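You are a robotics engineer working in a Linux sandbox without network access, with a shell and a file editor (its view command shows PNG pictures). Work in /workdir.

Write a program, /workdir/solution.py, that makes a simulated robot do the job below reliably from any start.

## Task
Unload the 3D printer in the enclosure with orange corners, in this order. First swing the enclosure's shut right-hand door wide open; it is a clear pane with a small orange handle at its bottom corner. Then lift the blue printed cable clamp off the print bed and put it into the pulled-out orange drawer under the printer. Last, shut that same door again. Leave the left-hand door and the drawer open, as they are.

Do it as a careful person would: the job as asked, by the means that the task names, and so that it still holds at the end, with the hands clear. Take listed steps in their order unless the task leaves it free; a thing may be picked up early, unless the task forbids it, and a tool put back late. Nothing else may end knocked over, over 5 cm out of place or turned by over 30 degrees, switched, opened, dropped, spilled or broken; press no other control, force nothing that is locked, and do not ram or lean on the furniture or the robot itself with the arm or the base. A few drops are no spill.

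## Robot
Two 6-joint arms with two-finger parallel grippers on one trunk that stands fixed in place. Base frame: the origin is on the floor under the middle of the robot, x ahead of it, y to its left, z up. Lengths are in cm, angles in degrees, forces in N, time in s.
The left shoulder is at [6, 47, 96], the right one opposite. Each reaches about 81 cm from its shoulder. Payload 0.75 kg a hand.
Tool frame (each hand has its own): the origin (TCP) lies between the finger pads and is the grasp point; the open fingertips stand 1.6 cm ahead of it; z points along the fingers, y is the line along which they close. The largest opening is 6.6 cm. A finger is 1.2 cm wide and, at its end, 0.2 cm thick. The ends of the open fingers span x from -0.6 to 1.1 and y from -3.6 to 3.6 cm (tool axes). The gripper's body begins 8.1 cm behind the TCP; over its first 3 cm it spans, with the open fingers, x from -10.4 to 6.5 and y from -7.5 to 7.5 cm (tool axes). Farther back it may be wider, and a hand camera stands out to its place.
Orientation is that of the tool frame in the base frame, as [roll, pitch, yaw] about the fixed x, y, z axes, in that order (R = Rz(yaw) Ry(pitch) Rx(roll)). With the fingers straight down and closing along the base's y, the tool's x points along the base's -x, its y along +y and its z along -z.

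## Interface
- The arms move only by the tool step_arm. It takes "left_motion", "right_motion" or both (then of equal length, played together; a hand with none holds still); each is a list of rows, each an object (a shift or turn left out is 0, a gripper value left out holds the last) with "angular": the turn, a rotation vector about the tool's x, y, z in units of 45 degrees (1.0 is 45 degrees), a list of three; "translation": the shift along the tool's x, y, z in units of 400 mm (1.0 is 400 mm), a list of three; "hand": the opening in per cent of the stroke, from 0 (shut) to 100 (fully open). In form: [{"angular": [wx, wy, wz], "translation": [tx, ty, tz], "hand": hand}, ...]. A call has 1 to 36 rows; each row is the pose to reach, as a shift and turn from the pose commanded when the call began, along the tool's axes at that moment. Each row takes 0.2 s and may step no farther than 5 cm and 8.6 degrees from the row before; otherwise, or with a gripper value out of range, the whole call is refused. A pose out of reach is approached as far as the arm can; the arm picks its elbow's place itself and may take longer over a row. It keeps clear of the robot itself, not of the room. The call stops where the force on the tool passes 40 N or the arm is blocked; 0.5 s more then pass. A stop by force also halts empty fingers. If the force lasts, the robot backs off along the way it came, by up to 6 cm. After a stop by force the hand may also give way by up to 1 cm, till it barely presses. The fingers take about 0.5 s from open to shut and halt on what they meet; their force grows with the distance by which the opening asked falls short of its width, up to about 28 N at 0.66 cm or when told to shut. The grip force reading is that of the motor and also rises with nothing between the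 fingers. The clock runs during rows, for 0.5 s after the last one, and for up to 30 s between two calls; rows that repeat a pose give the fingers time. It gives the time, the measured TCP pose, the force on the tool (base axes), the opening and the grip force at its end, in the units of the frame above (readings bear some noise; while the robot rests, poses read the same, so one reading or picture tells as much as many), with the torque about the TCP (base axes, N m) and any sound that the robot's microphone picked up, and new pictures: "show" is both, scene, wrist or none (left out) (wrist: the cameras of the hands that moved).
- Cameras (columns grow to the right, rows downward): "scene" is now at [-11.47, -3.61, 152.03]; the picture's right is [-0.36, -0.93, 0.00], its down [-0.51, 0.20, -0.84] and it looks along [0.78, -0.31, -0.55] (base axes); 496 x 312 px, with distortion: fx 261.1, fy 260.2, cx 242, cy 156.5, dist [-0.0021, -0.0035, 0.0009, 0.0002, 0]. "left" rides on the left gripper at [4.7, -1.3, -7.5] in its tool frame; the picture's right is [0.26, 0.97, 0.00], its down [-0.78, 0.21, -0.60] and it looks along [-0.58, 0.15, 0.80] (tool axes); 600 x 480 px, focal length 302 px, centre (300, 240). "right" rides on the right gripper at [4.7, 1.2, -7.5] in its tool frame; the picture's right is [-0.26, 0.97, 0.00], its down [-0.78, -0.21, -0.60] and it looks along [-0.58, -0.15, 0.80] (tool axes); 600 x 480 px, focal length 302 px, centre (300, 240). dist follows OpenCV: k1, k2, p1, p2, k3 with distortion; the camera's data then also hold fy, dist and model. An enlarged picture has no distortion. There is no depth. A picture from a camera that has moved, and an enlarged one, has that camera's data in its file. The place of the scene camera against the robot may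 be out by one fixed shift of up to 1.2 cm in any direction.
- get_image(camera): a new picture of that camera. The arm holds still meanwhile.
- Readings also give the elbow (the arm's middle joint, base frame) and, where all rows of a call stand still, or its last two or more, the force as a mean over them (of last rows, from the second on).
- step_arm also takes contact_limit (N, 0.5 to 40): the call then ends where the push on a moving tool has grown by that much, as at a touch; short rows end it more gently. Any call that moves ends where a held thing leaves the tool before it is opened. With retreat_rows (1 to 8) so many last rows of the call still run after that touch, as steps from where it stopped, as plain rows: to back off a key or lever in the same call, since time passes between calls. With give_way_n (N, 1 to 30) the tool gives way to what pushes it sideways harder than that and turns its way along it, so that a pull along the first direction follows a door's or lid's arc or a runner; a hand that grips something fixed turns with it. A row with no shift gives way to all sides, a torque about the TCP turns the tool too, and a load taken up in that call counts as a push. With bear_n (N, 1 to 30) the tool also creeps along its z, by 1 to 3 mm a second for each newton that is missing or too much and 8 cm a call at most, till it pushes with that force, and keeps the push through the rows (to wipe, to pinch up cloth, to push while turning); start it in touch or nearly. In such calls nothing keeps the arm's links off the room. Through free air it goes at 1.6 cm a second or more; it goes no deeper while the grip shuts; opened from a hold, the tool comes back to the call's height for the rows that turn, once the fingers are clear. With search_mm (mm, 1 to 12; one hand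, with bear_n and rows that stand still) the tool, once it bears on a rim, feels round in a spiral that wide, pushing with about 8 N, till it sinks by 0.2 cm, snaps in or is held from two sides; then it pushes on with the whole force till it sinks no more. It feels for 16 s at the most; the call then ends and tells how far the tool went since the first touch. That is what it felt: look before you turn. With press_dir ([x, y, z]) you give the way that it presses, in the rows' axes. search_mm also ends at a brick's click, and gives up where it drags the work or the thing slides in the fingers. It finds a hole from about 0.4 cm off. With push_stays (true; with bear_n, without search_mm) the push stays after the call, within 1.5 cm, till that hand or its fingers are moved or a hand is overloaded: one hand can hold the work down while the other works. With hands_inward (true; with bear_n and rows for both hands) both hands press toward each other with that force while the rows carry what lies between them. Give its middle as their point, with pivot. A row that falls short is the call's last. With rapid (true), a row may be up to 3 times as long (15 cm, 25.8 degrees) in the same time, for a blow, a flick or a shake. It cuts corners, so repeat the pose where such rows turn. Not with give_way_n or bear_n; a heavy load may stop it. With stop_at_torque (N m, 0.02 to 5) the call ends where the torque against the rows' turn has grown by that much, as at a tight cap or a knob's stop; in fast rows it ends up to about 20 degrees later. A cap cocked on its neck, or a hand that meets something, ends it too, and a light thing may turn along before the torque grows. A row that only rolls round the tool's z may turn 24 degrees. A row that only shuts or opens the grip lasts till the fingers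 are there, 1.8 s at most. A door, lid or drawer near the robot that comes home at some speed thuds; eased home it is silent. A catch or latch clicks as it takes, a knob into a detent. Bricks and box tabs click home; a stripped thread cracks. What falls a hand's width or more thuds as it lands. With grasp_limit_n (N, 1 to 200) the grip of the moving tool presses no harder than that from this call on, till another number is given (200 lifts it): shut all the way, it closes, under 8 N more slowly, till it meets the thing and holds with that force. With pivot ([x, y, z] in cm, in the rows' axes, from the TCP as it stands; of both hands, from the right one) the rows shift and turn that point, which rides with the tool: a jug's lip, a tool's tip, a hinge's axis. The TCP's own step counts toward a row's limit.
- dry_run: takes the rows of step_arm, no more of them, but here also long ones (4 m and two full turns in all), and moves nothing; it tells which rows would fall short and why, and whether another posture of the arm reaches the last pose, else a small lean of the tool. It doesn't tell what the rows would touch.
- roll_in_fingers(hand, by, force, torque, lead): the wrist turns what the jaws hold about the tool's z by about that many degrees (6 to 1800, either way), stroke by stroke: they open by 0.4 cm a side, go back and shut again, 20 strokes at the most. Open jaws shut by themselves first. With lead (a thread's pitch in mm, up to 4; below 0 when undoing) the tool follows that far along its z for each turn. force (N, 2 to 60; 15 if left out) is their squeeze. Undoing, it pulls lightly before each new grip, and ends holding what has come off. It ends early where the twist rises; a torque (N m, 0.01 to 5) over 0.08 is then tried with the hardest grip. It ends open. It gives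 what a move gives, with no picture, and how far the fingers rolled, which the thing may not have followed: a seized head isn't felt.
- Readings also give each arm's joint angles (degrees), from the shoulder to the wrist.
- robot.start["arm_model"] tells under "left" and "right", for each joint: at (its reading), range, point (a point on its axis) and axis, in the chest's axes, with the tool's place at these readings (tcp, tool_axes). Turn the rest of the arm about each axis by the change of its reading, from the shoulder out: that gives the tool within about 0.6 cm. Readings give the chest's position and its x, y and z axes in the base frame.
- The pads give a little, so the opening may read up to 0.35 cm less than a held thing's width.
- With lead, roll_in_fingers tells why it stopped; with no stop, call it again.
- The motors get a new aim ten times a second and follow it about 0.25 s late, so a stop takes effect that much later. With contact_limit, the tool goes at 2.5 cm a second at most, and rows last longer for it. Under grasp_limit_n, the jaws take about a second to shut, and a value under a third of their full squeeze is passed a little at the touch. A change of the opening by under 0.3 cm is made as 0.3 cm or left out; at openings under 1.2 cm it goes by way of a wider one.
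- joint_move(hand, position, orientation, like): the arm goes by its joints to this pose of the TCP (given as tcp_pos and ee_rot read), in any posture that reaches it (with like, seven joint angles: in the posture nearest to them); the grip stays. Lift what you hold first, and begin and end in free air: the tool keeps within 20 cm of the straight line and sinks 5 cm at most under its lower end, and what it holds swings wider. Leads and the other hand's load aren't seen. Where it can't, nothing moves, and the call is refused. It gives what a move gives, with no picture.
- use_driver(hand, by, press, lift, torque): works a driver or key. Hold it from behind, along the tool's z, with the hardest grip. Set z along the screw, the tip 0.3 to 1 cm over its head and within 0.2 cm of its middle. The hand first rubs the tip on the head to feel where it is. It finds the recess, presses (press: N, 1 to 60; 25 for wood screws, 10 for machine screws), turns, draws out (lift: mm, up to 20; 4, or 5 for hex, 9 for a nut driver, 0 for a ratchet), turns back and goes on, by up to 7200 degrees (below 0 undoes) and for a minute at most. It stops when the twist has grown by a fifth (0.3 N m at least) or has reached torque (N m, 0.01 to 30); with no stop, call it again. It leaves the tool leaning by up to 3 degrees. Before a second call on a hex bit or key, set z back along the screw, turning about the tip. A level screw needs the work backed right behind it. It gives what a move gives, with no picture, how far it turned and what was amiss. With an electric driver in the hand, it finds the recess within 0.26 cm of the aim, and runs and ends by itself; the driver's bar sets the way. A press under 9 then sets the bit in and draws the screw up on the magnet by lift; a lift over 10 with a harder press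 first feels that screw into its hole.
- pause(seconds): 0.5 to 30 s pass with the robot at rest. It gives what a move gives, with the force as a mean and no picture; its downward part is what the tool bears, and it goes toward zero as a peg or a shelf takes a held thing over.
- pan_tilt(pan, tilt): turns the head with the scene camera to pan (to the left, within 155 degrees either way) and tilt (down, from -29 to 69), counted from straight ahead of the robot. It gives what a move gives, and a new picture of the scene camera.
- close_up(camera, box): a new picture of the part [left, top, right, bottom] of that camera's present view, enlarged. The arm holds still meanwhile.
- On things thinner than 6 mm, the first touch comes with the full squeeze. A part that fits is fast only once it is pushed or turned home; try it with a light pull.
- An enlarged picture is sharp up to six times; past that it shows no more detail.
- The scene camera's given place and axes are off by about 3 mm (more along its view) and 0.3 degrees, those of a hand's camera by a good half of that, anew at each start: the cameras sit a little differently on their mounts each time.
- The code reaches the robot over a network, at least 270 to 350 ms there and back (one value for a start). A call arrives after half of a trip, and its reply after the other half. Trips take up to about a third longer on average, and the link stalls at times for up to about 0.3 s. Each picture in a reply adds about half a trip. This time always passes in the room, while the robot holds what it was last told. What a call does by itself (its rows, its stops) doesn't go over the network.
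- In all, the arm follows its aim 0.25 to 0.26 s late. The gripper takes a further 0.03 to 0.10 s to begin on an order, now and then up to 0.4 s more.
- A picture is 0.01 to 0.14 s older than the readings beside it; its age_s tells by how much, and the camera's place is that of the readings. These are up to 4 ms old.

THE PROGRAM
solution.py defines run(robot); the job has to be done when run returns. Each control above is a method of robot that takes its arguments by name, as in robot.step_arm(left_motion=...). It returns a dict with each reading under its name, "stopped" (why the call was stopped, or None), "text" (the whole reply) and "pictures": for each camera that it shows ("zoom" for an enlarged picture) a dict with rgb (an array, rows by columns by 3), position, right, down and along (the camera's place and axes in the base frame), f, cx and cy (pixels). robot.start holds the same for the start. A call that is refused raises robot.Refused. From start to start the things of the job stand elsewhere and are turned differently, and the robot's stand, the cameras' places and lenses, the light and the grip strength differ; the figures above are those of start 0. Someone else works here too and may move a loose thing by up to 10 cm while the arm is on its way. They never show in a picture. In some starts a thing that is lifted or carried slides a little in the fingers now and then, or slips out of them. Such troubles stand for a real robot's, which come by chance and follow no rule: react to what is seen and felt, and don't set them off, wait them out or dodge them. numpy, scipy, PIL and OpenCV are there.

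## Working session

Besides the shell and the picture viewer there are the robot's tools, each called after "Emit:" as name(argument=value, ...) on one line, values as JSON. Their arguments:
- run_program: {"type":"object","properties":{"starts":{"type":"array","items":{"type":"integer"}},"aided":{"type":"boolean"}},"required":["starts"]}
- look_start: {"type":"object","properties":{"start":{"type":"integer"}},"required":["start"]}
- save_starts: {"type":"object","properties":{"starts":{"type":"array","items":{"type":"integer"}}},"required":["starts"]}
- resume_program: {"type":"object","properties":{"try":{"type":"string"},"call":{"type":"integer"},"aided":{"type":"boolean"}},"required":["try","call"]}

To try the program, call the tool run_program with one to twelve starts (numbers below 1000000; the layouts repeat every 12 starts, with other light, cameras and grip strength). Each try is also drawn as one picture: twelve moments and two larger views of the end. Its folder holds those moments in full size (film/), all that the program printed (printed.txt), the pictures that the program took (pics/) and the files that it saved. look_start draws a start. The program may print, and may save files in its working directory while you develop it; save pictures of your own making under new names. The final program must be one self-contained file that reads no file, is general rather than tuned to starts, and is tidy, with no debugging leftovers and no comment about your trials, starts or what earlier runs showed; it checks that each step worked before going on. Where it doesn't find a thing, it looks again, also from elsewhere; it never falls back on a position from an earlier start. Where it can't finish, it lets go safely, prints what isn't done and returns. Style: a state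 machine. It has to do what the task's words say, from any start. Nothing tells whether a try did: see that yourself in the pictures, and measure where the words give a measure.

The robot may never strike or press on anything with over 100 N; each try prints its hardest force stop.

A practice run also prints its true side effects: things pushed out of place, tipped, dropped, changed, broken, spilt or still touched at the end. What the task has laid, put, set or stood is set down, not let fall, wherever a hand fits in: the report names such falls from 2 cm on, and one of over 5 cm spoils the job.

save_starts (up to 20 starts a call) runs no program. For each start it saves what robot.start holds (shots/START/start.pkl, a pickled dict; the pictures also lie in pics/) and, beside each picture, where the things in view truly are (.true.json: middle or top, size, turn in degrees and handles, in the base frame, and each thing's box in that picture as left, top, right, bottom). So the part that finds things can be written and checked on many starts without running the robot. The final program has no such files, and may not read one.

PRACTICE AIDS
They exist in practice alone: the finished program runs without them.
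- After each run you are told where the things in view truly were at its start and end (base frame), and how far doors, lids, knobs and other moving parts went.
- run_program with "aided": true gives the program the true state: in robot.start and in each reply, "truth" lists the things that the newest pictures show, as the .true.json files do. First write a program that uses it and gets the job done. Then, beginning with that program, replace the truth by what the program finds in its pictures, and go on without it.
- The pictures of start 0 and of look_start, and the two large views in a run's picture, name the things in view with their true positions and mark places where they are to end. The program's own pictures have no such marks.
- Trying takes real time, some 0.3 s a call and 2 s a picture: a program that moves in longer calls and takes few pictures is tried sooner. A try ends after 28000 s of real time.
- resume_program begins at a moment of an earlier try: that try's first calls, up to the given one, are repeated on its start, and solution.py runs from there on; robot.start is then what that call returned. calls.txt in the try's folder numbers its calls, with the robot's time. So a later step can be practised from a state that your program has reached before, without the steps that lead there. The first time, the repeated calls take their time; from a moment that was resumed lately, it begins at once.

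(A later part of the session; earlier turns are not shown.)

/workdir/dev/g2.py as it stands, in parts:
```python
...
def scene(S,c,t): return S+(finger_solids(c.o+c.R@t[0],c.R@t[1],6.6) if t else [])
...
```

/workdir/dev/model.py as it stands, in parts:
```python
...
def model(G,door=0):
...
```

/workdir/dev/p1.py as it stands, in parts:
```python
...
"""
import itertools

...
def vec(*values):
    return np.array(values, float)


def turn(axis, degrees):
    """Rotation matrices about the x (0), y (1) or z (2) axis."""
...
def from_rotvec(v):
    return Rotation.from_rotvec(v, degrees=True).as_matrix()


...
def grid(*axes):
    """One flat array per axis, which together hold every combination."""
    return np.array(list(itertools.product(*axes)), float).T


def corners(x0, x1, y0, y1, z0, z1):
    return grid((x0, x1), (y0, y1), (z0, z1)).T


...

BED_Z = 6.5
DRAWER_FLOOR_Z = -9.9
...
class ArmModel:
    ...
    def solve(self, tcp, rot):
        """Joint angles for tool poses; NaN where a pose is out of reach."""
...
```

```bash
cd /workdir
cd dev; python3 - <<'E'
import pickle
for s in range(12):
    d=pickle.load(open(f'../shots/{s}/start.pkl','rb'))['pictures']
    print(s,d['scene'].get('model'),d['scene'].get('dist'),d['scene']['rgb'].shape,[(round(d[c]['f']),d[c].get('dist'),d[c]['rgb'].shape) for c in('left',)]) if s%3==1 else 0
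E
cat > p2.py <<'E'


# -------------------------------------------------------------------------------------- seeing

PLAIN, ORANGE, TEAL, BLUE, HIDDEN = range(5)


class Solid:
    """A convex part of a model, with the colour it shows."""

    def __init__(self, points, colour):
        self.points, self.colour = np.array(points, float), colour
        hull = ConvexHull(self.points)
        self.facets = hull.equations
        self.planes = np.unique(np.round(hull.equations, 5), axis=0)
        self.edges = np.array([(corner[k - 1], corner[k - 2], i, j)
                               for i, corner in enumerate(hull.simplices)
                               for k, j in enumerate(hull.neighbors[i]) if i < j])

    def moved(self, rot, shift):
        other = copy.copy(self)
        other.points = self.points @ rot.T + shift
        other.facets, other.planes = (
            np.c_[p[:, :3] @ rot.T, p[:, 3] - p[:, :3] @ rot.T @ shift]
            for p in (self.facets, self.planes))
        return other

    def rim(self, eye):
        """The ends of the edges that make its silhouette from the eye."""
        front = self.facets[:, :3] @ eye + self.facets[:, 3] > 0
        return self.points[self.edges[front[self.edges[:, 2]] != front[self.edges[:, 3]], :2]]

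    def depth(self, eye, rays):
        slope = rays @ self.planes[:, :3].T
        slope[np.abs(slope) < 1e-9] = 1e-9
        t = -(self.planes[:, :3] @ eye + self.planes[:, 3]) / slope
        enter, leave = np.where(slope < 0, t, 0).max(1), np.where(slope > 0, t, 1e9).min(1)
        return np.where(enter < leave, enter, np.inf)


def block(colour, *box):
    return Solid(corners(*box), colour)


def moved(solids, rot=np.eye(3), shift=np.zeros(3)):
    return [solid.moved(rot, shift) for solid in solids]


def knob(colour, foot, radius, height):
    """A round control on the printer's sloping panel."""
    ring = turn(2, np.arange(0, 360, 30)) @ vec(radius, 0, 0)
    return Solid(np.r_[ring, ring + vec(0, 0, height)] @ turn(1, -45).T + foot, colour)


def drawer_solids(front, y0, y1):
    lip = [(x, y, z) for x, inset in ((front, 0), (front - 2, 1.25))
           for y in (y0 + inset, y1 - inset) for z in (-10.1, -10.0)]
    return [block(ORANGE, front, front + 22, y0, y1, -10.05, -5.58), Solid(lip, ORANGE)]


LANDMARKS = [
    Solid([(s + lift, y, s - 0.23) for s in (1.78, 5.48) for y in (6.92, 12.88)
           for lift in (0, 0.02)], TEAL),                       # the printer's name plate
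    knob(TEAL, vec(3.7, 28.0, 3.5), 1.03, 1.22),                # dial
    knob(ORANGE, vec(2.81, 15.8, 2.69), 0.77, 0.3),             # stop key
    *drawer_solids(0.25, 21.9, 38.34),                          # shut drawer
    block(ORANGE, 0.54, 5.6, -5.4, 0.0, -7.42, -4.88),          # corner pieces
    block(ORANGE, 0.54, 5.6, 44.2, 49.6, -7.42, -4.88),
    block(ORANGE, 0.54, 5.6, -5.4, 0.0, 0.0, 1.65),
    block(PLAIN, 0.49, 55.6, -5.4, 49.6, -4.88, -0.02),         # table top
    block(PLAIN, 0.7, 5.5, -5.3, -0.1, -40.0, 43.0),            # posts
    block(PLAIN, 0.7, 5.5, 44.3, 49.5, -40.0, -5.0),
    block(PLAIN, 4.8, 29.0, 6.9, 32.0, 6.3, BED_Z)]             # print bed
DRAWER = drawer_solids(0.0, 4.0, 20.58)                         # with its front at x = 0
DOOR = [
    block(ORANGE, -0.47, 0.24, 18.59, 21.79, 0.39, 1.76),       # the handle's block and tab
    Solid([(x, y, z) for x, y in ((-0.47, 18.96), (-0.47, 21.73), (-2.87, 20.54), (-2.87, 21.73))
           for z in (0.43, 1.05)], ORANGE),
    block(ORANGE, -0.54, 0.24, -0.41, 5.02, 0.34, 2.32)]        # lower hinge
LEFT_DOOR = [Solid(solid.points * vec(1, -1, 1), solid.colour) for solid in DOOR]
CLAMP = [  # along x, standing on z = 0
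    block(BLUE, -3.45, 3.45, -0.9, 0.9, 0.0, 1.25),
    block(BLUE, -3.2, -1.55, -1.2, 1.2, 0.0, 1.8),
    block(BLUE, 1.55, 3.2, -1.2, 1.2, 0.0, 1.8)]
FINGERS = [Solid([(x, side * y, z) for z, xs, ys in ((1.75, (-0.7, 1.2), (-0.15, 0.5)),
                                                     (-7.0, (-2.2, 2.3), (-0.15, 5.0)))
                  for x in xs for y in ys], HIDDEN) for side in (-1, 1)]


class View:
    """A picture with its camera's pose, and what in it hides the scene."""

    def __init__(self, picture):
        self.focal = vec(picture["f"], picture.get("fy", picture["f"]))
        self.centre = vec(picture["cx"], picture["cy"])
        self.eye = np.array(picture["position"], float)
        axes = np.c_[picture["right"], picture["down"], picture["along"]]
        self.axes = Rotation.from_matrix(axes).as_matrix()
        self.covers = []
        self.rgb = np.ascontiguousarray(picture["rgb"])
        self.size = vec(*self.rgb.shape[1::-1])
        if picture.get("dist") is not None:
            lens = np.diag([*self.focal, 1.0])
            lens[:2, 2] = self.centre
            self.rgb = cv2.undistort(self.rgb, lens, np.array(picture["dist"], float))
        r, g, b = cv2.GaussianBlur(self.rgb.astype(np.float32), (0, 0), 0.8).transpose(2, 0, 1)
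        self.tint = np.array([0 * r, r - 1.3 * g - 0.2 * b, (g + b) / 2 - 1.25 * r, b - g / 2 - r])
        brightness = np.maximum(np.maximum(r, g), b) + 20
        self.mask = np.clip((self.tint / brightness - 0.1) / 0.15, 0, 1)

    def moved(self, rot, shift):
        other = copy.copy(self)
        other.eye, other.axes = rot @ self.eye + shift, rot @ self.axes
        other.covers = moved(self.covers, rot, shift)
        return other

    def project(self, points):
        local = (points - self.eye) @ self.axes
        return local[..., :2] / np.maximum(local[..., 2:], 1e-3) * self.focal + self.centre

    def inside(self, pixels, border=3):
        return ((pixels > border) & (pixels < self.size - 1 - border)).all(-1)

    def rays(self, pixels):
        return np.c_[(pixels - self.centre) / self.focal, np.ones(len(pixels))] @ self.axes.T

    def on_level(self, pixels, z):
        rays = self.rays(pixels)
        return self.eye + rays * (z - self.eye[2]) / rays[:, 2:]

    def cast(self, solids, pixels):
        """Which solid each pixel shows (len(solids) for none), its colour and its depth."""
        rays = self.rays(pixels)
        depth = np.array([s.depth(self.eye, rays) for s in solids] + [np.full(len(rays), 1e6)])
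        which = depth.argmin(0)
        return which, np.array([s.colour for s in solids] + [PLAIN])[which], depth.min(0)

    @staticmethod
    def sample(layers, colours, pixels):
        layer = np.broadcast_to(colours, pixels.shape[:-1])
        return map_coordinates(layers, [layer, pixels[..., 1], pixels[..., 0]], order=1)


def outline(view, solids, scenery=(), spacing=6):
    """Points on the visible colour boundaries that the solids should show.

    Gives the points, their pixels, the outward normals and the colours inside and outside.
    """
    owner, points, along = [np.zeros(0, int)], [np.zeros((0, 3))], [np.zeros((0, 3))]
    for k, solid in enumerate(solids):
        for ends in solid.rim(view.eye):
            count = int(min(80, np.linalg.norm(np.diff(view.project(ends), axis=0)) / spacing)) + 1
            points.append(ends[0] + np.outer((np.arange(count) + 0.5) / count, ends[1] - ends[0]))
            along.append(np.tile(ends[1] - ends[0], (count, 1)))
            owner.append(np.full(count, k))
    owner, points, along = (np.concatenate(a) for a in (owner, points, along))
    keep = ((points - view.eye) @ view.axes[:, 2] > 2) & view.inside(view.project(points))
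    owner, points, along = owner[keep], points[keep], along[keep]
    pixels = view.project(points)
    normals = (view.project(points + 1e-4 * along) - pixels)[:, ::-1] * vec(1, -1)
    middles = np.array([solid.points.mean(0) for solid in solids])[owner]
    inward = view.project(points + 1e-3 * (middles - points)) - pixels
    normals *= (-np.sign((inward * normals).sum(1))
                / (np.linalg.norm(normals, axis=1) + 1e-12))[:, None]
    everything = [*solids, *scenery, *view.covers]
    (_, deep, _), (shown, inner, _), (_, outer, _), (_, far, _) = (
        view.cast(everything, pixels + offset * normals) for offset in (-2.5, -0.3, 0.3, 2.5))
    keep = (shown == owner) & (deep == inner) & (far == outer) & (outer != inner)
    keep &= outer != HIDDEN
    return points[keep], pixels[keep], normals[keep], inner[keep], outer[keep]


def contrast(view, layers, boundary, offsets):
    """How much more of the inner colour than of the outer shows along the boundary's normals."""
    _, pixels, normals, inner, outer = boundary
    probes = pixels[:, None] + normals[:, None] * offsets[:, None]
    return view.sample(layers, inner[:, None], probes) - view.sample(layers, outer[:, None], probes)


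def nearest_edges(view, boundary, reach):
    """How far along each normal the picture has its edge, and whether it has one."""
    offsets = np.arange(-reach - 3, reach + 3.1, 0.5)
    tint, mask = (contrast(view, layers, boundary, offsets) for layers in (view.tint, view.mask))
    drop, offsets = tint[:, 4:-8] - tint[:, 8:-4], offsets[6:-6]
    score = np.where(mask[:, :-12] - mask[:, 12:] > 0.5, np.maximum(drop, 0), 0)
    score = score * np.exp(-0.5 * (offsets / reach) ** 2)
    peak = score.max(1)
    near = np.abs(offsets - offsets[score.argmax(1)][:, None]) <= 1.5
    weight = score * near * (score > 0.6 * peak[:, None])
    return weight @ offsets / (weight.sum(1) + 1e-9), peak > 3


def agreement(view, solids, scenery=(), slack=3.0):
    """How many of the solids' boundary points the picture bears out, and how many there are."""
    boundary = outline(view, solids, scenery, spacing=3)
    sides = contrast(view, view.mask, boundary, vec(-slack, slack))
    return (sides[:, 0] - sides[:, 1]).sum(), len(sides)


def picture_shift(view, solids, reach=80, cell=4):
    """The shift in pixels that best lays the solids' colours on the picture's."""
    width, height = (view.size // cell).astype(int)
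    pad = reach // cell
    rows, columns = grid(range(-pad, height + pad), range(-pad, width + pad))
    pixels = (np.c_[columns, rows] + 0.5) * cell - 0.5
    expected, covered = (view.cast(some, pixels)[1].reshape(height + 2 * pad, -1)
                         for some in (solids, view.covers))
    score = 0
    for colour in {solid.colour for solid in solids} - {PLAIN}:
        pattern = (expected == colour).astype(np.float32)
        pattern -= cv2.GaussianBlur(pattern, (0, 0), 5)
        seen = cv2.resize(view.mask[colour, :height * cell, :width * cell], (width, height),
                          interpolation=cv2.INTER_AREA) * (covered[pad:-pad, pad:-pad] != HIDDEN)
        score = score + cv2.matchTemplate(pattern, seen.astype(np.float32), cv2.TM_CCORR)
    row, column = np.unravel_index(score.argmax(), score.shape)
    return (pad - vec(column, row)) * cell


class Fit:
    """The small motion about a pivot that lays a model's outline on a picture.

    spread gives the expected size of the motion: three shifts, then three turns.
    """

    def __init__(self, view, solids, pivot, spread, scenery=(), search=True):
        self.pivot, self.motion = pivot, np.zeros(6)
        prior = np.diag(1 / np.array(spread, float) ** 2)
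        self.information, self.support, self.share = prior, 0, 0.0
        points = outline(view, solids, scenery)[0]
        if len(points) < 10:
            return
        if search:
            slopes = self.slopes(view, points)[1].reshape(-1, 6)
            shift, weight = np.tile(picture_shift(view, solids), len(points)), 0.04 / len(points)
            self.motion = np.linalg.solve(weight * slopes.T @ slopes + prior,
                                          weight * slopes.T @ shift)
        for reach in (20, 20, 14, 14, 9, 9, 6, 4, 3)[0 if search else 2:]:
            rot, shift = self.transform()
            boundary = outline(view, moved(solids, rot, shift), scenery)
            offsets, found = nearest_edges(view, boundary, reach)
            points, pixels, normals = (a[found] for a in boundary[:3])
            points, edges = (points - shift) @ rot, pixels + normals * offsets[found, None]
            scale = max(reach / 4, 1.0)
            for _ in range(4):
                pixels, slopes = self.slopes(view, points)
                miss = ((edges - pixels) * normals).sum(1)
                slopes = np.einsum("ij,ijk->ik", normals, slopes)
                weight = 1 / (1 + (miss / scale) ** 2) ** 2 / (8 * scale ** 2)
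                self.information = slopes.T * weight @ slopes + prior
                self.motion = self.motion + np.linalg.solve(
                    self.information, slopes.T @ (weight * miss) - prior @ self.motion)
        self.support = int((np.abs(miss) < 1.5).sum())
        self.share = self.support / max(len(found), 1)

    def transform(self, motion=None):
        motion = self.motion if motion is None else motion
        rot = from_rotvec(motion[3:])
        return rot, self.pivot - rot @ self.pivot + motion[:3]

    def inverse(self):
        rot, shift = self.transform()
        return rot.T, -rot.T @ shift

    def slopes(self, view, points):
        def pixels(motion):
            rot, shift = self.transform(motion)
            return view.project(points @ rot.T + shift)
        now = pixels(self.motion)
        return now, np.stack([(pixels(self.motion + 1e-3 * d) - now) / 1e-3 for d in np.eye(6)], -1)


def search_enclosure(view):
    """The enclosure's rough x, y, z and yaw in the base frame, from a whole scene picture."""
    marks = [  # colour, weight, box
        (TEAL, 2.0, (2.3, 2.3, 7.5, 12.3, 2.1, 2.1)), (TEAL, 1.0, (3.2, 3.2, 28, 28, 4.0, 4.0)),
        (ORANGE, 1.0, (-1.5, -0.3, 20, 21.3, 1.0, 1.0)), (ORANGE, 1.0, (0, 0, -4, 4, 1.0, 1.0)),
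        (ORANGE, 1.5, (0.2, 0.2, 23, 37, -9, -6.5)), (ORANGE, 1.5, (-6, -3, 5, 19.5, -6, -6)),
        (ORANGE, 1.0, (0.5, 0.5, -4.5, -1, -6.5, -6)), (ORANGE, -2.0, (0.5, 0.5, 0, 16, -4, -2)),
        (ORANGE, -1.5, (0.5, 0.5, 24, 40, -4, -1)), (ORANGE, -1.0, (-9, -6, 24, 36, -9, -9))]
    layers = np.array([cv2.GaussianBlur(layer, (0, 0), 1.2) for layer in view.mask])
    x, y = grid(np.arange(25, 85, 0.8), np.arange(-70, 45, 0.8))
    places, best = np.c_[x, y, np.full(len(x), TABLE_HEIGHT)], (-np.inf, None)
    for yaw in range(-30, 31, 3):
        score = 0
        for colour, weight, box in marks:
            points = np.unique(np.r_[corners(*box), [corners(*box).mean(0)]], axis=0)
            pixels = view.project(places[:, None] + points @ turn(2, yaw).T)
            score = score + weight * view.sample(layers, colour, pixels).mean(1)
        if score.max() > best[0]:
            best = score.max(), vec(*places[score.argmax()], yaw)
    return best[1]


def best_setting(view, model, settings, scenery, slack=3.0):
    """The setting of a moving part that the picture bears out best, or None if it bears out none."""
    scores = np.array([agreement(view, model(value), scenery, slack) for value in settings])
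    top = scores[:, 0].argmax()
    if scores[top, 0] < max(8, 0.4 * scores[top, 1]):
        return None
    near = slice(max(top - 2, 0), top + 3)
    weight = np.maximum(scores[near, 0] - 0.8 * scores[top, 0], 0)
    return float(weight @ settings[near] / weight.sum())
E
sed -i 's/^import itertools/import copy\nimport itertools/; s/^BED_Z = 6.5/TABLE_HEIGHT = 93.0\nBED_Z = 6.5/' p1.py
cat > build.sh <<'E'
#!/bin/bash
cd /workdir/dev; cat $(ls p[1-9].py) > sol.py; cat sol.py "$@" > ../solution.py
E
chmod +x build.sh; ./build.sh; cat > t4.py <<'E'
from sol import *
import pickle,json,time
np.set_printoptions(precision=2,suppress=True,linewidth=200)
for s in range(12):
    d=pickle.load(open(f'../shots/{s}/start.pkl','rb')); T={t['name']:t for t in json.load(open(f'../shots/{s}/pics/000_scene.true.json'))['things']}
    t=time.time(); v=View(d['pictures']['scene']); site=search_enclosure(v); t1=time.time()-t
    R=turn(2,-site[3]); v=v.moved(R,-R@site[:3])
    f=Fit(v,LANDMARKS+DOOR,vec(0,20,0),(1.5,1.5,1,.3,.3,3),search=False); v=v.moved(*f.inverse())
    dr=best_setting(v,lambda x:moved(DRAWER,shift=vec(x,0,0)),np.arange(-16,-6,.3),LANDMARKS,2)
    ld=best_setting(v,lambda a:moved(LEFT_DOOR,turn(2,-a),vec(0,44.2,0)),np.arange(60,131,1.5),LANDMARKS,1.5)
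    rd=best_setting(v,lambda a:moved(DOOR,turn(2,a)),np.arange(-3,131,1.5),LANDMARKS+moved(DRAWER,shift=vec(-12.75,0,0)),1.5)
    print(s,site[:3]-T['orange enclosure right door']['pivot'],site[3],f.motion,f.support,round(f.share,2),'drawer',dr and round(dr,2),'left',ld and round(ld,1),'right',rd and round(rd,1),round(t1,1),round(time.time()-t,1))
E
python3 t4.py
```

```text
1 radial [-0.0021 -0.0035  0.0009  0.0002  0.    ] (312, 496, 3) [(302, None, (480, 600, 3))]
4 radial [-0.0021 -0.0035  0.0009  0.0002  0.    ] (312, 496, 3) [(302, None, (480, 600, 3))]
7 radial [-0.0021 -0.0035  0.0009  0.0002  0.    ] (312, 496, 3) [(302, None, (480, 600, 3))]
10 radial [-0.0021 -0.0035  0.0009  0.0002  0.    ] (312, 496, 3) [(302, None, (480, 600, 3))]
0 [ 1.8 -0.8  0. ] 0.0 [-0.58  0.43 -0.08 -0.01  0.    0.4 ] 90 0.81 drawer -13.97 left 105.0 right 1.4 0.8 1.2
1 [ 1.2 -0.4  0. ] 0.0 [-0.07 -0.14  0.03  0.01 -0.   -0.23] 81 0.76 drawer -13.4 left 104.4 right 1.1 0.9 1.3
2 [-0.4 -0.   0. ] 0.0 [-0.3   0.21 -0.04  0.    0.   -0.05] 82 0.8 drawer -13.47 left 104.4 right 0.2 0.9 1.3
3 [ 2.  -0.8  0. ] 0.0 [-0.58  0.09 -0.17 -0.01  0.01 -0.07] 92 0.82 drawer -13.63 left 105.0 right None 0.9 1.3
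4 [-0.2 -0.2  0. ] -3.0 [-0.41 -0.26 -0.06 -0.01  0.01  1.98] 80 0.77 drawer -13.14 left 103.3 right 0.6 0.9 1.3
5 [0.4 0.8 0. ] 0.0 [-0.16  0.02  0.14  0.01  0.   -0.44] 86 0.82 drawer -13.66 left 104.6 right 0.4 0.9 1.3
6 [ 2.  -0.2  0. ] 0.0 [-0.54 -0.04 -0.16 -0.    0.01 -0.  ] 79 0.79 drawer -14.13 left 105.0 right None 0.9 1.3
7 [ 1.2 -0.4  0. ] 0.0 [-0.29  0.45  0.    0.    0.   -0.36] 79 0.77 drawer -13.66 left 105.0 right 0.9 0.9 1.3
8 [0.6 0.2 0. ] 0.0 [-0.81  0.4  -0.03 -0.01  0.01  0.37] 89 0.79 drawer -13.74 left None right None 0.9 1.3
9 [0.6 1.4 0. ] -3.0 [-0.52 -0.33 -0.08 -0.02  0.    2.55] 86 0.77 drawer -13.29 left 103.6 right None 0.9 1.3
10 [-0.2 -0.2  0. ] 0.0 [-0.05  0.01  0.28  0.01  0.   -0.44] 90 0.78 drawer -13.32 left 105.0 right 0.8 0.9 1.3
11 [-0.2  0.2  0. ] 0.0 [-0.48  0.24  0.06  0.    0.01  0.13] 96 0.83 drawer -13.5 left 105.0 right 0.6 0.9 1.3
```

```bash
cd /workdir; ls; ls dev runs; cat dev/build.sh; cat dev/p1.py
```

```text
dev
pics
runs
shots
solution.py
start0
tmp
dev:
ba.pkl
build.sh
e1.py
e2.py
e3.py
fits.pkl
g0.py
g1.py
g2.py
g3.py
g4.py
g5.py
lib.py
mk.sh
model.py
p1.py
p2.py
sheet.py
sol.py
t1.py
t2.py
t3.py
t4.py
vis.py

runs:
002_start1
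003_start3
004_start3
005_start1
006_start8
#!/bin/bash
cd /workdir/dev; cat $(ls p[1-9].py) > sol.py; cat sol.py "$@" > ../solution.py
"""Unload the 3D printer: open the right door, put the clamp into the drawer, shut the door.

Lengths are in cm and angles in degrees. All planning is done in the enclosure's frame: its
origin is at the foot of the right door's hinge, x points into the enclosure, y to the left, z up.
"""
import copy
import itertools

import cv2
import numpy as np
from scipy.ndimage import map_coordinates
from scipy.optimize import least_squares
from scipy.spatial import ConvexHull
from scipy.spatial.transform import Rotation


# ------------------------------------------------------------------------------------ geometry

def vec(*values):
    return np.array(values, float)


def turn(axis, degrees):
    """Rotation matrices about the x (0), y (1) or z (2) axis."""
    angle = np.radians(np.asarray(degrees, float))
    i, j = (axis + 1) % 3, (axis + 2) % 3
    rot = np.zeros(angle.shape + (3, 3))
    rot[..., axis, axis] = 1
    rot[..., i, i] = rot[..., j, j] = np.cos(angle)
    rot[..., j, i] = np.sin(angle)
    rot[..., i, j] = -np.sin(angle)
    return rot


def apply(rot, v):
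    return (rot @ np.asarray(v, float)[..., None])[..., 0]


def rotvec(rot):
    return Rotation.from_matrix(rot).as_rotvec(degrees=True)


def from_rotvec(v):
    return Rotation.from_rotvec(v, degrees=True).as_matrix()


def aim(heading, dip, roll=0.0):
    """Tool axes with the fingers along this heading, dipped below the level and rolled."""
    return turn(2, heading) @ turn(1, 90 + np.asarray(dip, float)) @ turn(2, roll)


def grid(*axes):
    """One flat array per axis, which together hold every combination."""
    return np.array(list(itertools.product(*axes)), float).T


def corners(x0, x1, y0, y1, z0, z1):
    return grid((x0, x1), (y0, y1), (z0, z1)).T


def beads(start, end, count):
    return np.linspace(start, end, count, axis=-2)


# ------------------------------------------------------------- the furniture's and tool's sizes

TABLE_HEIGHT = 93.0
BED_Z = 6.5
DRAWER_FLOOR_Z = -9.9
DOOR_WIDTH = 21.8

FIXED_BOXES = (
    (0.5, 55.6, -5.5, 49.7, -5.0, 0.0),         # table top
    (0.5, 55.6, -5.5, 49.7, 43.2, 62.0),        # roof and what stands on it
    (0.5, 5.7, -5.5, 0.0, -93.0, 43.2),         # right post
    (0.5, 5.7, 44.2, 49.7, -93.0, 43.2),        # left post
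    (-1.0, 0.5, 45.7, 49.0, 3.0, 11.0),         # power button
    (5.0, 55.6, -5.0, -2.0, 0.0, 43.2),         # right pane
    (5.0, 55.6, 46.2, 49.2, 0.0, 43.2),         # left pane
    (1.6, 6.0, 5.3, 32.2, 0.0, 3.5),            # printer's panel, with its keys and dial
    (2.4, 6.0, 5.3, 32.2, 0.0, 5.1),
    (4.7, 30.0, 5.3, 32.2, 0.0, BED_Z),         # print bed and its tab
    (2.6, 5.0, 21.5, 29.5, 6.2, BED_Z),
    (22.5, 31.0, 8.5, 15.0, 26.5, 43.0),        # print head
    (27.0, 37.0, -2.0, 44.0, 27.5, 43.0),       # gantry
    (28.5, 39.0, 0.0, 7.5, 0.0, 43.0),          # right column
    (28.5, 39.0, 31.5, 44.0, 0.0, 43.0),        # left column
    (-1.8, 1.0, 21.8, 38.5, -10.2, -5.4),       # shut drawer
    (-14.8, 1.0, 4.0, 20.6, -10.3, DRAWER_FLOOR_Z),  # open drawer: floor, front and sides
    (-12.8, -12.4, 4.0, 20.6, -10.3, -5.5),
    (-12.8, 1.0, 4.0, 4.4, -10.3, -5.5),
    (-12.8, 1.0, 20.2, 20.6, -10.3, -5.5),
    (4.0, 60.0, -84.0, -27.5, -93.0, 62.0),     # the black enclosure
)
OTHER_DOORS = (  # hinge, turn, box in the door's frame
    ((0.0, 44.2), -105.0, (-0.5, 0.5, -22.0, 0.5, 0.0, 43.2)),
    ((0.0, 44.2), -105.0, (-3.0, 0.5, -22.0, -18.5, 0.0, 2.0)),
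    ((4.6, -33.0), -99.0, (-0.6, 0.6, -22.2, 0.5, 3.5, 57.0)),
)
DOOR_BOXES = ((-0.3, 0.3, -0.5, DOOR_WIDTH, 0.3, 43.2), (-2.9, 0.3, 18.6, DOOR_WIDTH, 0.3, 1.7))
ROBOT_BOXES = ((-20.0, 21.0, -62.0, 62.0, 0.0, 84.0), (-24.0, -6.0, -9.0, 9.0, 84.0, 160.0))

UPPER_ARM, FOREARM, HAND = vec(5.955, 0, 30), 30.0, 19.97
FULL_OPENING = 6.6
FINGERTIP = 1.6
FINGER_BALLS = np.array([  # x, y beyond the pad, z, radius
    (0.25, 0.1, 1.2, 0.5), (0.2, 0.4, -0.2, 0.8), (0.1, 0.8, -2.0, 1.2), (0.0, 1.4, -4.2, 1.7),
    (0.0, 2.1, -6.5, 2.1)])
HAND_BALLS = np.array(  # the rail, the bracket, the wrist
    [(0, y, -8.6, r) for y, r in ((-5.6, 2.4), (-2.8, 2.8), (0, 3.0), (2.8, 2.8), (5.6, 2.4))]
    + [(-8.2, 0, -10.6, 2.9), (-4.8, 0, -12.0, 2.3), (0, 0, -13.0, 3.0), (0, 0, -16.5, 3.2)])
CAMERA_BALL = vec(5.3, 1.35, -8.3, 1.4)
FOREARM_RADII = vec(3.6, 3.4, 3.3, 3.3, 3.3, 3.5, 3.8, 4.2, 4.6, 5.0, 5.3)
UPPER_ARM_RADII = np.full(8, 5.3)


def box_distance(points, boxes):
    """Signed distance of each point from the nearest of the axis-aligned boxes."""
    boxes = np.asarray(boxes, np.float32).reshape(-1, 3, 2)
    points = points.astype(np.float32)
    best = np.full(points.shape[:-1], np.inf, np.float32)
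    for box in boxes:
        x, y, z = (np.maximum(box[k, 0] - points[..., k], points[..., k] - box[k, 1])
                   for k in range(3))
        outside = np.sqrt(np.maximum(x, 0) ** 2 + np.maximum(y, 0) ** 2 + np.maximum(z, 0) ** 2)
        best = np.minimum(best, outside + np.minimum(np.maximum(np.maximum(x, y), z), 0))
    return best


def links(q):
    """Elbow and wrist, seen from the shoulder, and the tool's axes at joint angles q."""
    upper = turn(2, q[..., 0]) @ turn(1, q[..., 1])
    fore = upper @ turn(1, q[..., 2])
    elbow = upper @ UPPER_ARM
    tool = fore @ turn(2, q[..., 3]) @ turn(1, q[..., 4]) @ turn(2, q[..., 5])
    return elbow, elbow + FOREARM * fore[..., 2], tool


class ArmModel:
    """An arm's kinematics and clearances in the enclosure's frame, in true joint angles."""

    def __init__(self, shoulder, limits, site):
        self.shoulder = shoulder
        self.low, self.high = limits[:, 0] + 8, limits[:, 1] - 8
        self.low[4] = 14    # the wrist stays bent one way, off its singular posture
        self.low[2] = 22    # the elbow is never quite straight
        self.site = np.array(site, float)   # the enclosure's x, y, z and yaw in the base frame
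        self.offsets = np.zeros(6)          # true joint angles less their readings
        self.tip = np.zeros(3)              # true TCP less the nominal one, in tool axes
        self.other_arm = None               # the idle arm's balls: centres (base frame), radii

    def from_base(self, points):
        return (points - self.site[:3]) @ turn(2, self.site[3])

    def to_base(self, points):
        return points @ turn(2, self.site[3]).T + self.site[:3]

    def pose(self, q):
        _, wrist, rot = links(np.asarray(q, float))
        tcp = self.shoulder + wrist + rot @ (self.tip + vec(0, 0, HAND))
        return self.from_base(tcp), turn(2, -self.site[3]) @ rot

    def solve(self, tcp, rot):
        """Joint angles for tool poses; NaN where a pose is out of reach."""
        rot = turn(2, self.site[3]) @ rot
        w = self.to_base(tcp) - rot @ (self.tip + vec(0, 0, HAND)) - self.shoulder
        upper, kink = np.linalg.norm(UPPER_ARM), np.arctan2(UPPER_ARM[0], UPPER_ARM[2])
        cosine = ((w ** 2).sum(-1) - upper ** 2 - FOREARM ** 2) / (2 * upper * FOREARM)
        bend = np.arccos(np.clip(cosine, -1, 1))
        lift = (np.arctan2(np.hypot(w[..., 0], w[..., 1]), w[..., 2])
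                - np.arctan2(FOREARM * np.sin(bend), upper + FOREARM * np.cos(bend)))
        waist = np.arctan2(w[..., 1], w[..., 0])
        m = turn(1, -np.degrees(lift + bend)) @ turn(2, -np.degrees(waist)) @ rot
        q = np.degrees(np.stack([
            waist, lift - kink, bend + kink, np.arctan2(m[..., 1, 2], m[..., 0, 2]),
            np.arccos(np.clip(m[..., 2, 2], -1, 1)), np.arctan2(m[..., 2, 1], -m[..., 2, 0])], -1))
        return np.where(((q < self.low) | (q > self.high)).any(-1, keepdims=True), np.nan, q)

    def balls(self, q, opening):
        """Balls that cover the fingers, the hand, the forearm and the upper arm, in that order."""
        elbow, wrist, rot = links(q)
        finger = FINGER_BALLS + vec(0, opening / 2, 0, 0)
        camera = CAMERA_BALL * vec(1, -np.sign(self.shoulder[1]), 1, 1)
        tool = np.r_[finger, finger * vec(1, -1, 1, 1), HAND_BALLS, [camera]]
        reach = tool[:, :3] + self.tip + vec(0, 0, HAND)
        centres = np.concatenate([
            wrist[:, None] + reach @ rot.transpose(0, 2, 1),
            beads(wrist, elbow, len(FOREARM_RADII)),
            beads(elbow * 7 / 8, elbow * 0, len(UPPER_ARM_RADII))], 1)
        return centres + self.shoulder, np.r_[tool[:, 3], FOREARM_RADII, UPPER_ARM_RADII]

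    def clearance(self, q, door, opening, working=False):
        """Least gap to the surroundings for each posture; -inf for one that is out of reach.

        While the hand is working, its fingers are meant to be close to things: their ends are
        not counted, nor is their gap to the door.
        """
        shape = q.shape[:-1]
        q, door = q.reshape(-1, 6), np.broadcast_to(door, shape).ravel()
        result = np.full(len(q), -np.inf)
        valid = ~np.isnan(q[:, 0])
        in_base, radii = self.balls(q[valid], opening)
        points = self.from_base(in_base)
        gap = box_distance(points, FIXED_BOXES)
        for hinge, angle, box in OTHER_DOORS:
            gap = np.minimum(gap, box_distance((points - vec(*hinge, 0)) @ turn(2, angle), box))
        door_gap = box_distance(points @ turn(2, door[valid]), DOOR_BOXES)
        fingers = 2 * len(FINGER_BALLS)
        tool = fingers + len(HAND_BALLS) + 1
        if working:
            door_gap[:, :fingers] = np.inf
            gap[:, :fingers] += np.tile(vec(np.inf, np.inf, 1.5, 1.0, 0.5), 2)
        gap = np.minimum(np.minimum(gap, door_gap), box_distance(in_base, ROBOT_BOXES))
        gap[:, :tool] = np.minimum(gap[:, :tool], self.own_gap(in_base, radii, tool))
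        if self.other_arm is not None:
            centres, other_radii = self.other_arm
            for centre, radius in zip(centres[fingers::2], other_radii[fingers::2]):
                gap = np.minimum(gap, np.linalg.norm(in_base - centre, axis=-1) - radius - 2)
        result[valid] = (gap - radii).min(1)
        return result.reshape(shape)

    def own_gap(self, centres, radii, tool):
        """Distance of the tool's balls from the arm's own links, from mid-forearm to its foot."""
        own = np.concatenate([centres[:, tool + 5:], centres[:, -1:] - vec(0, 0, 9)], 1)
        own_radii = np.r_[radii[tool + 5:], 9.0] - 2
        apart = np.linalg.norm(centres[:, :tool, None] - own[:, None], axis=-1)
        return (apart - own_radii).min(-1)
```

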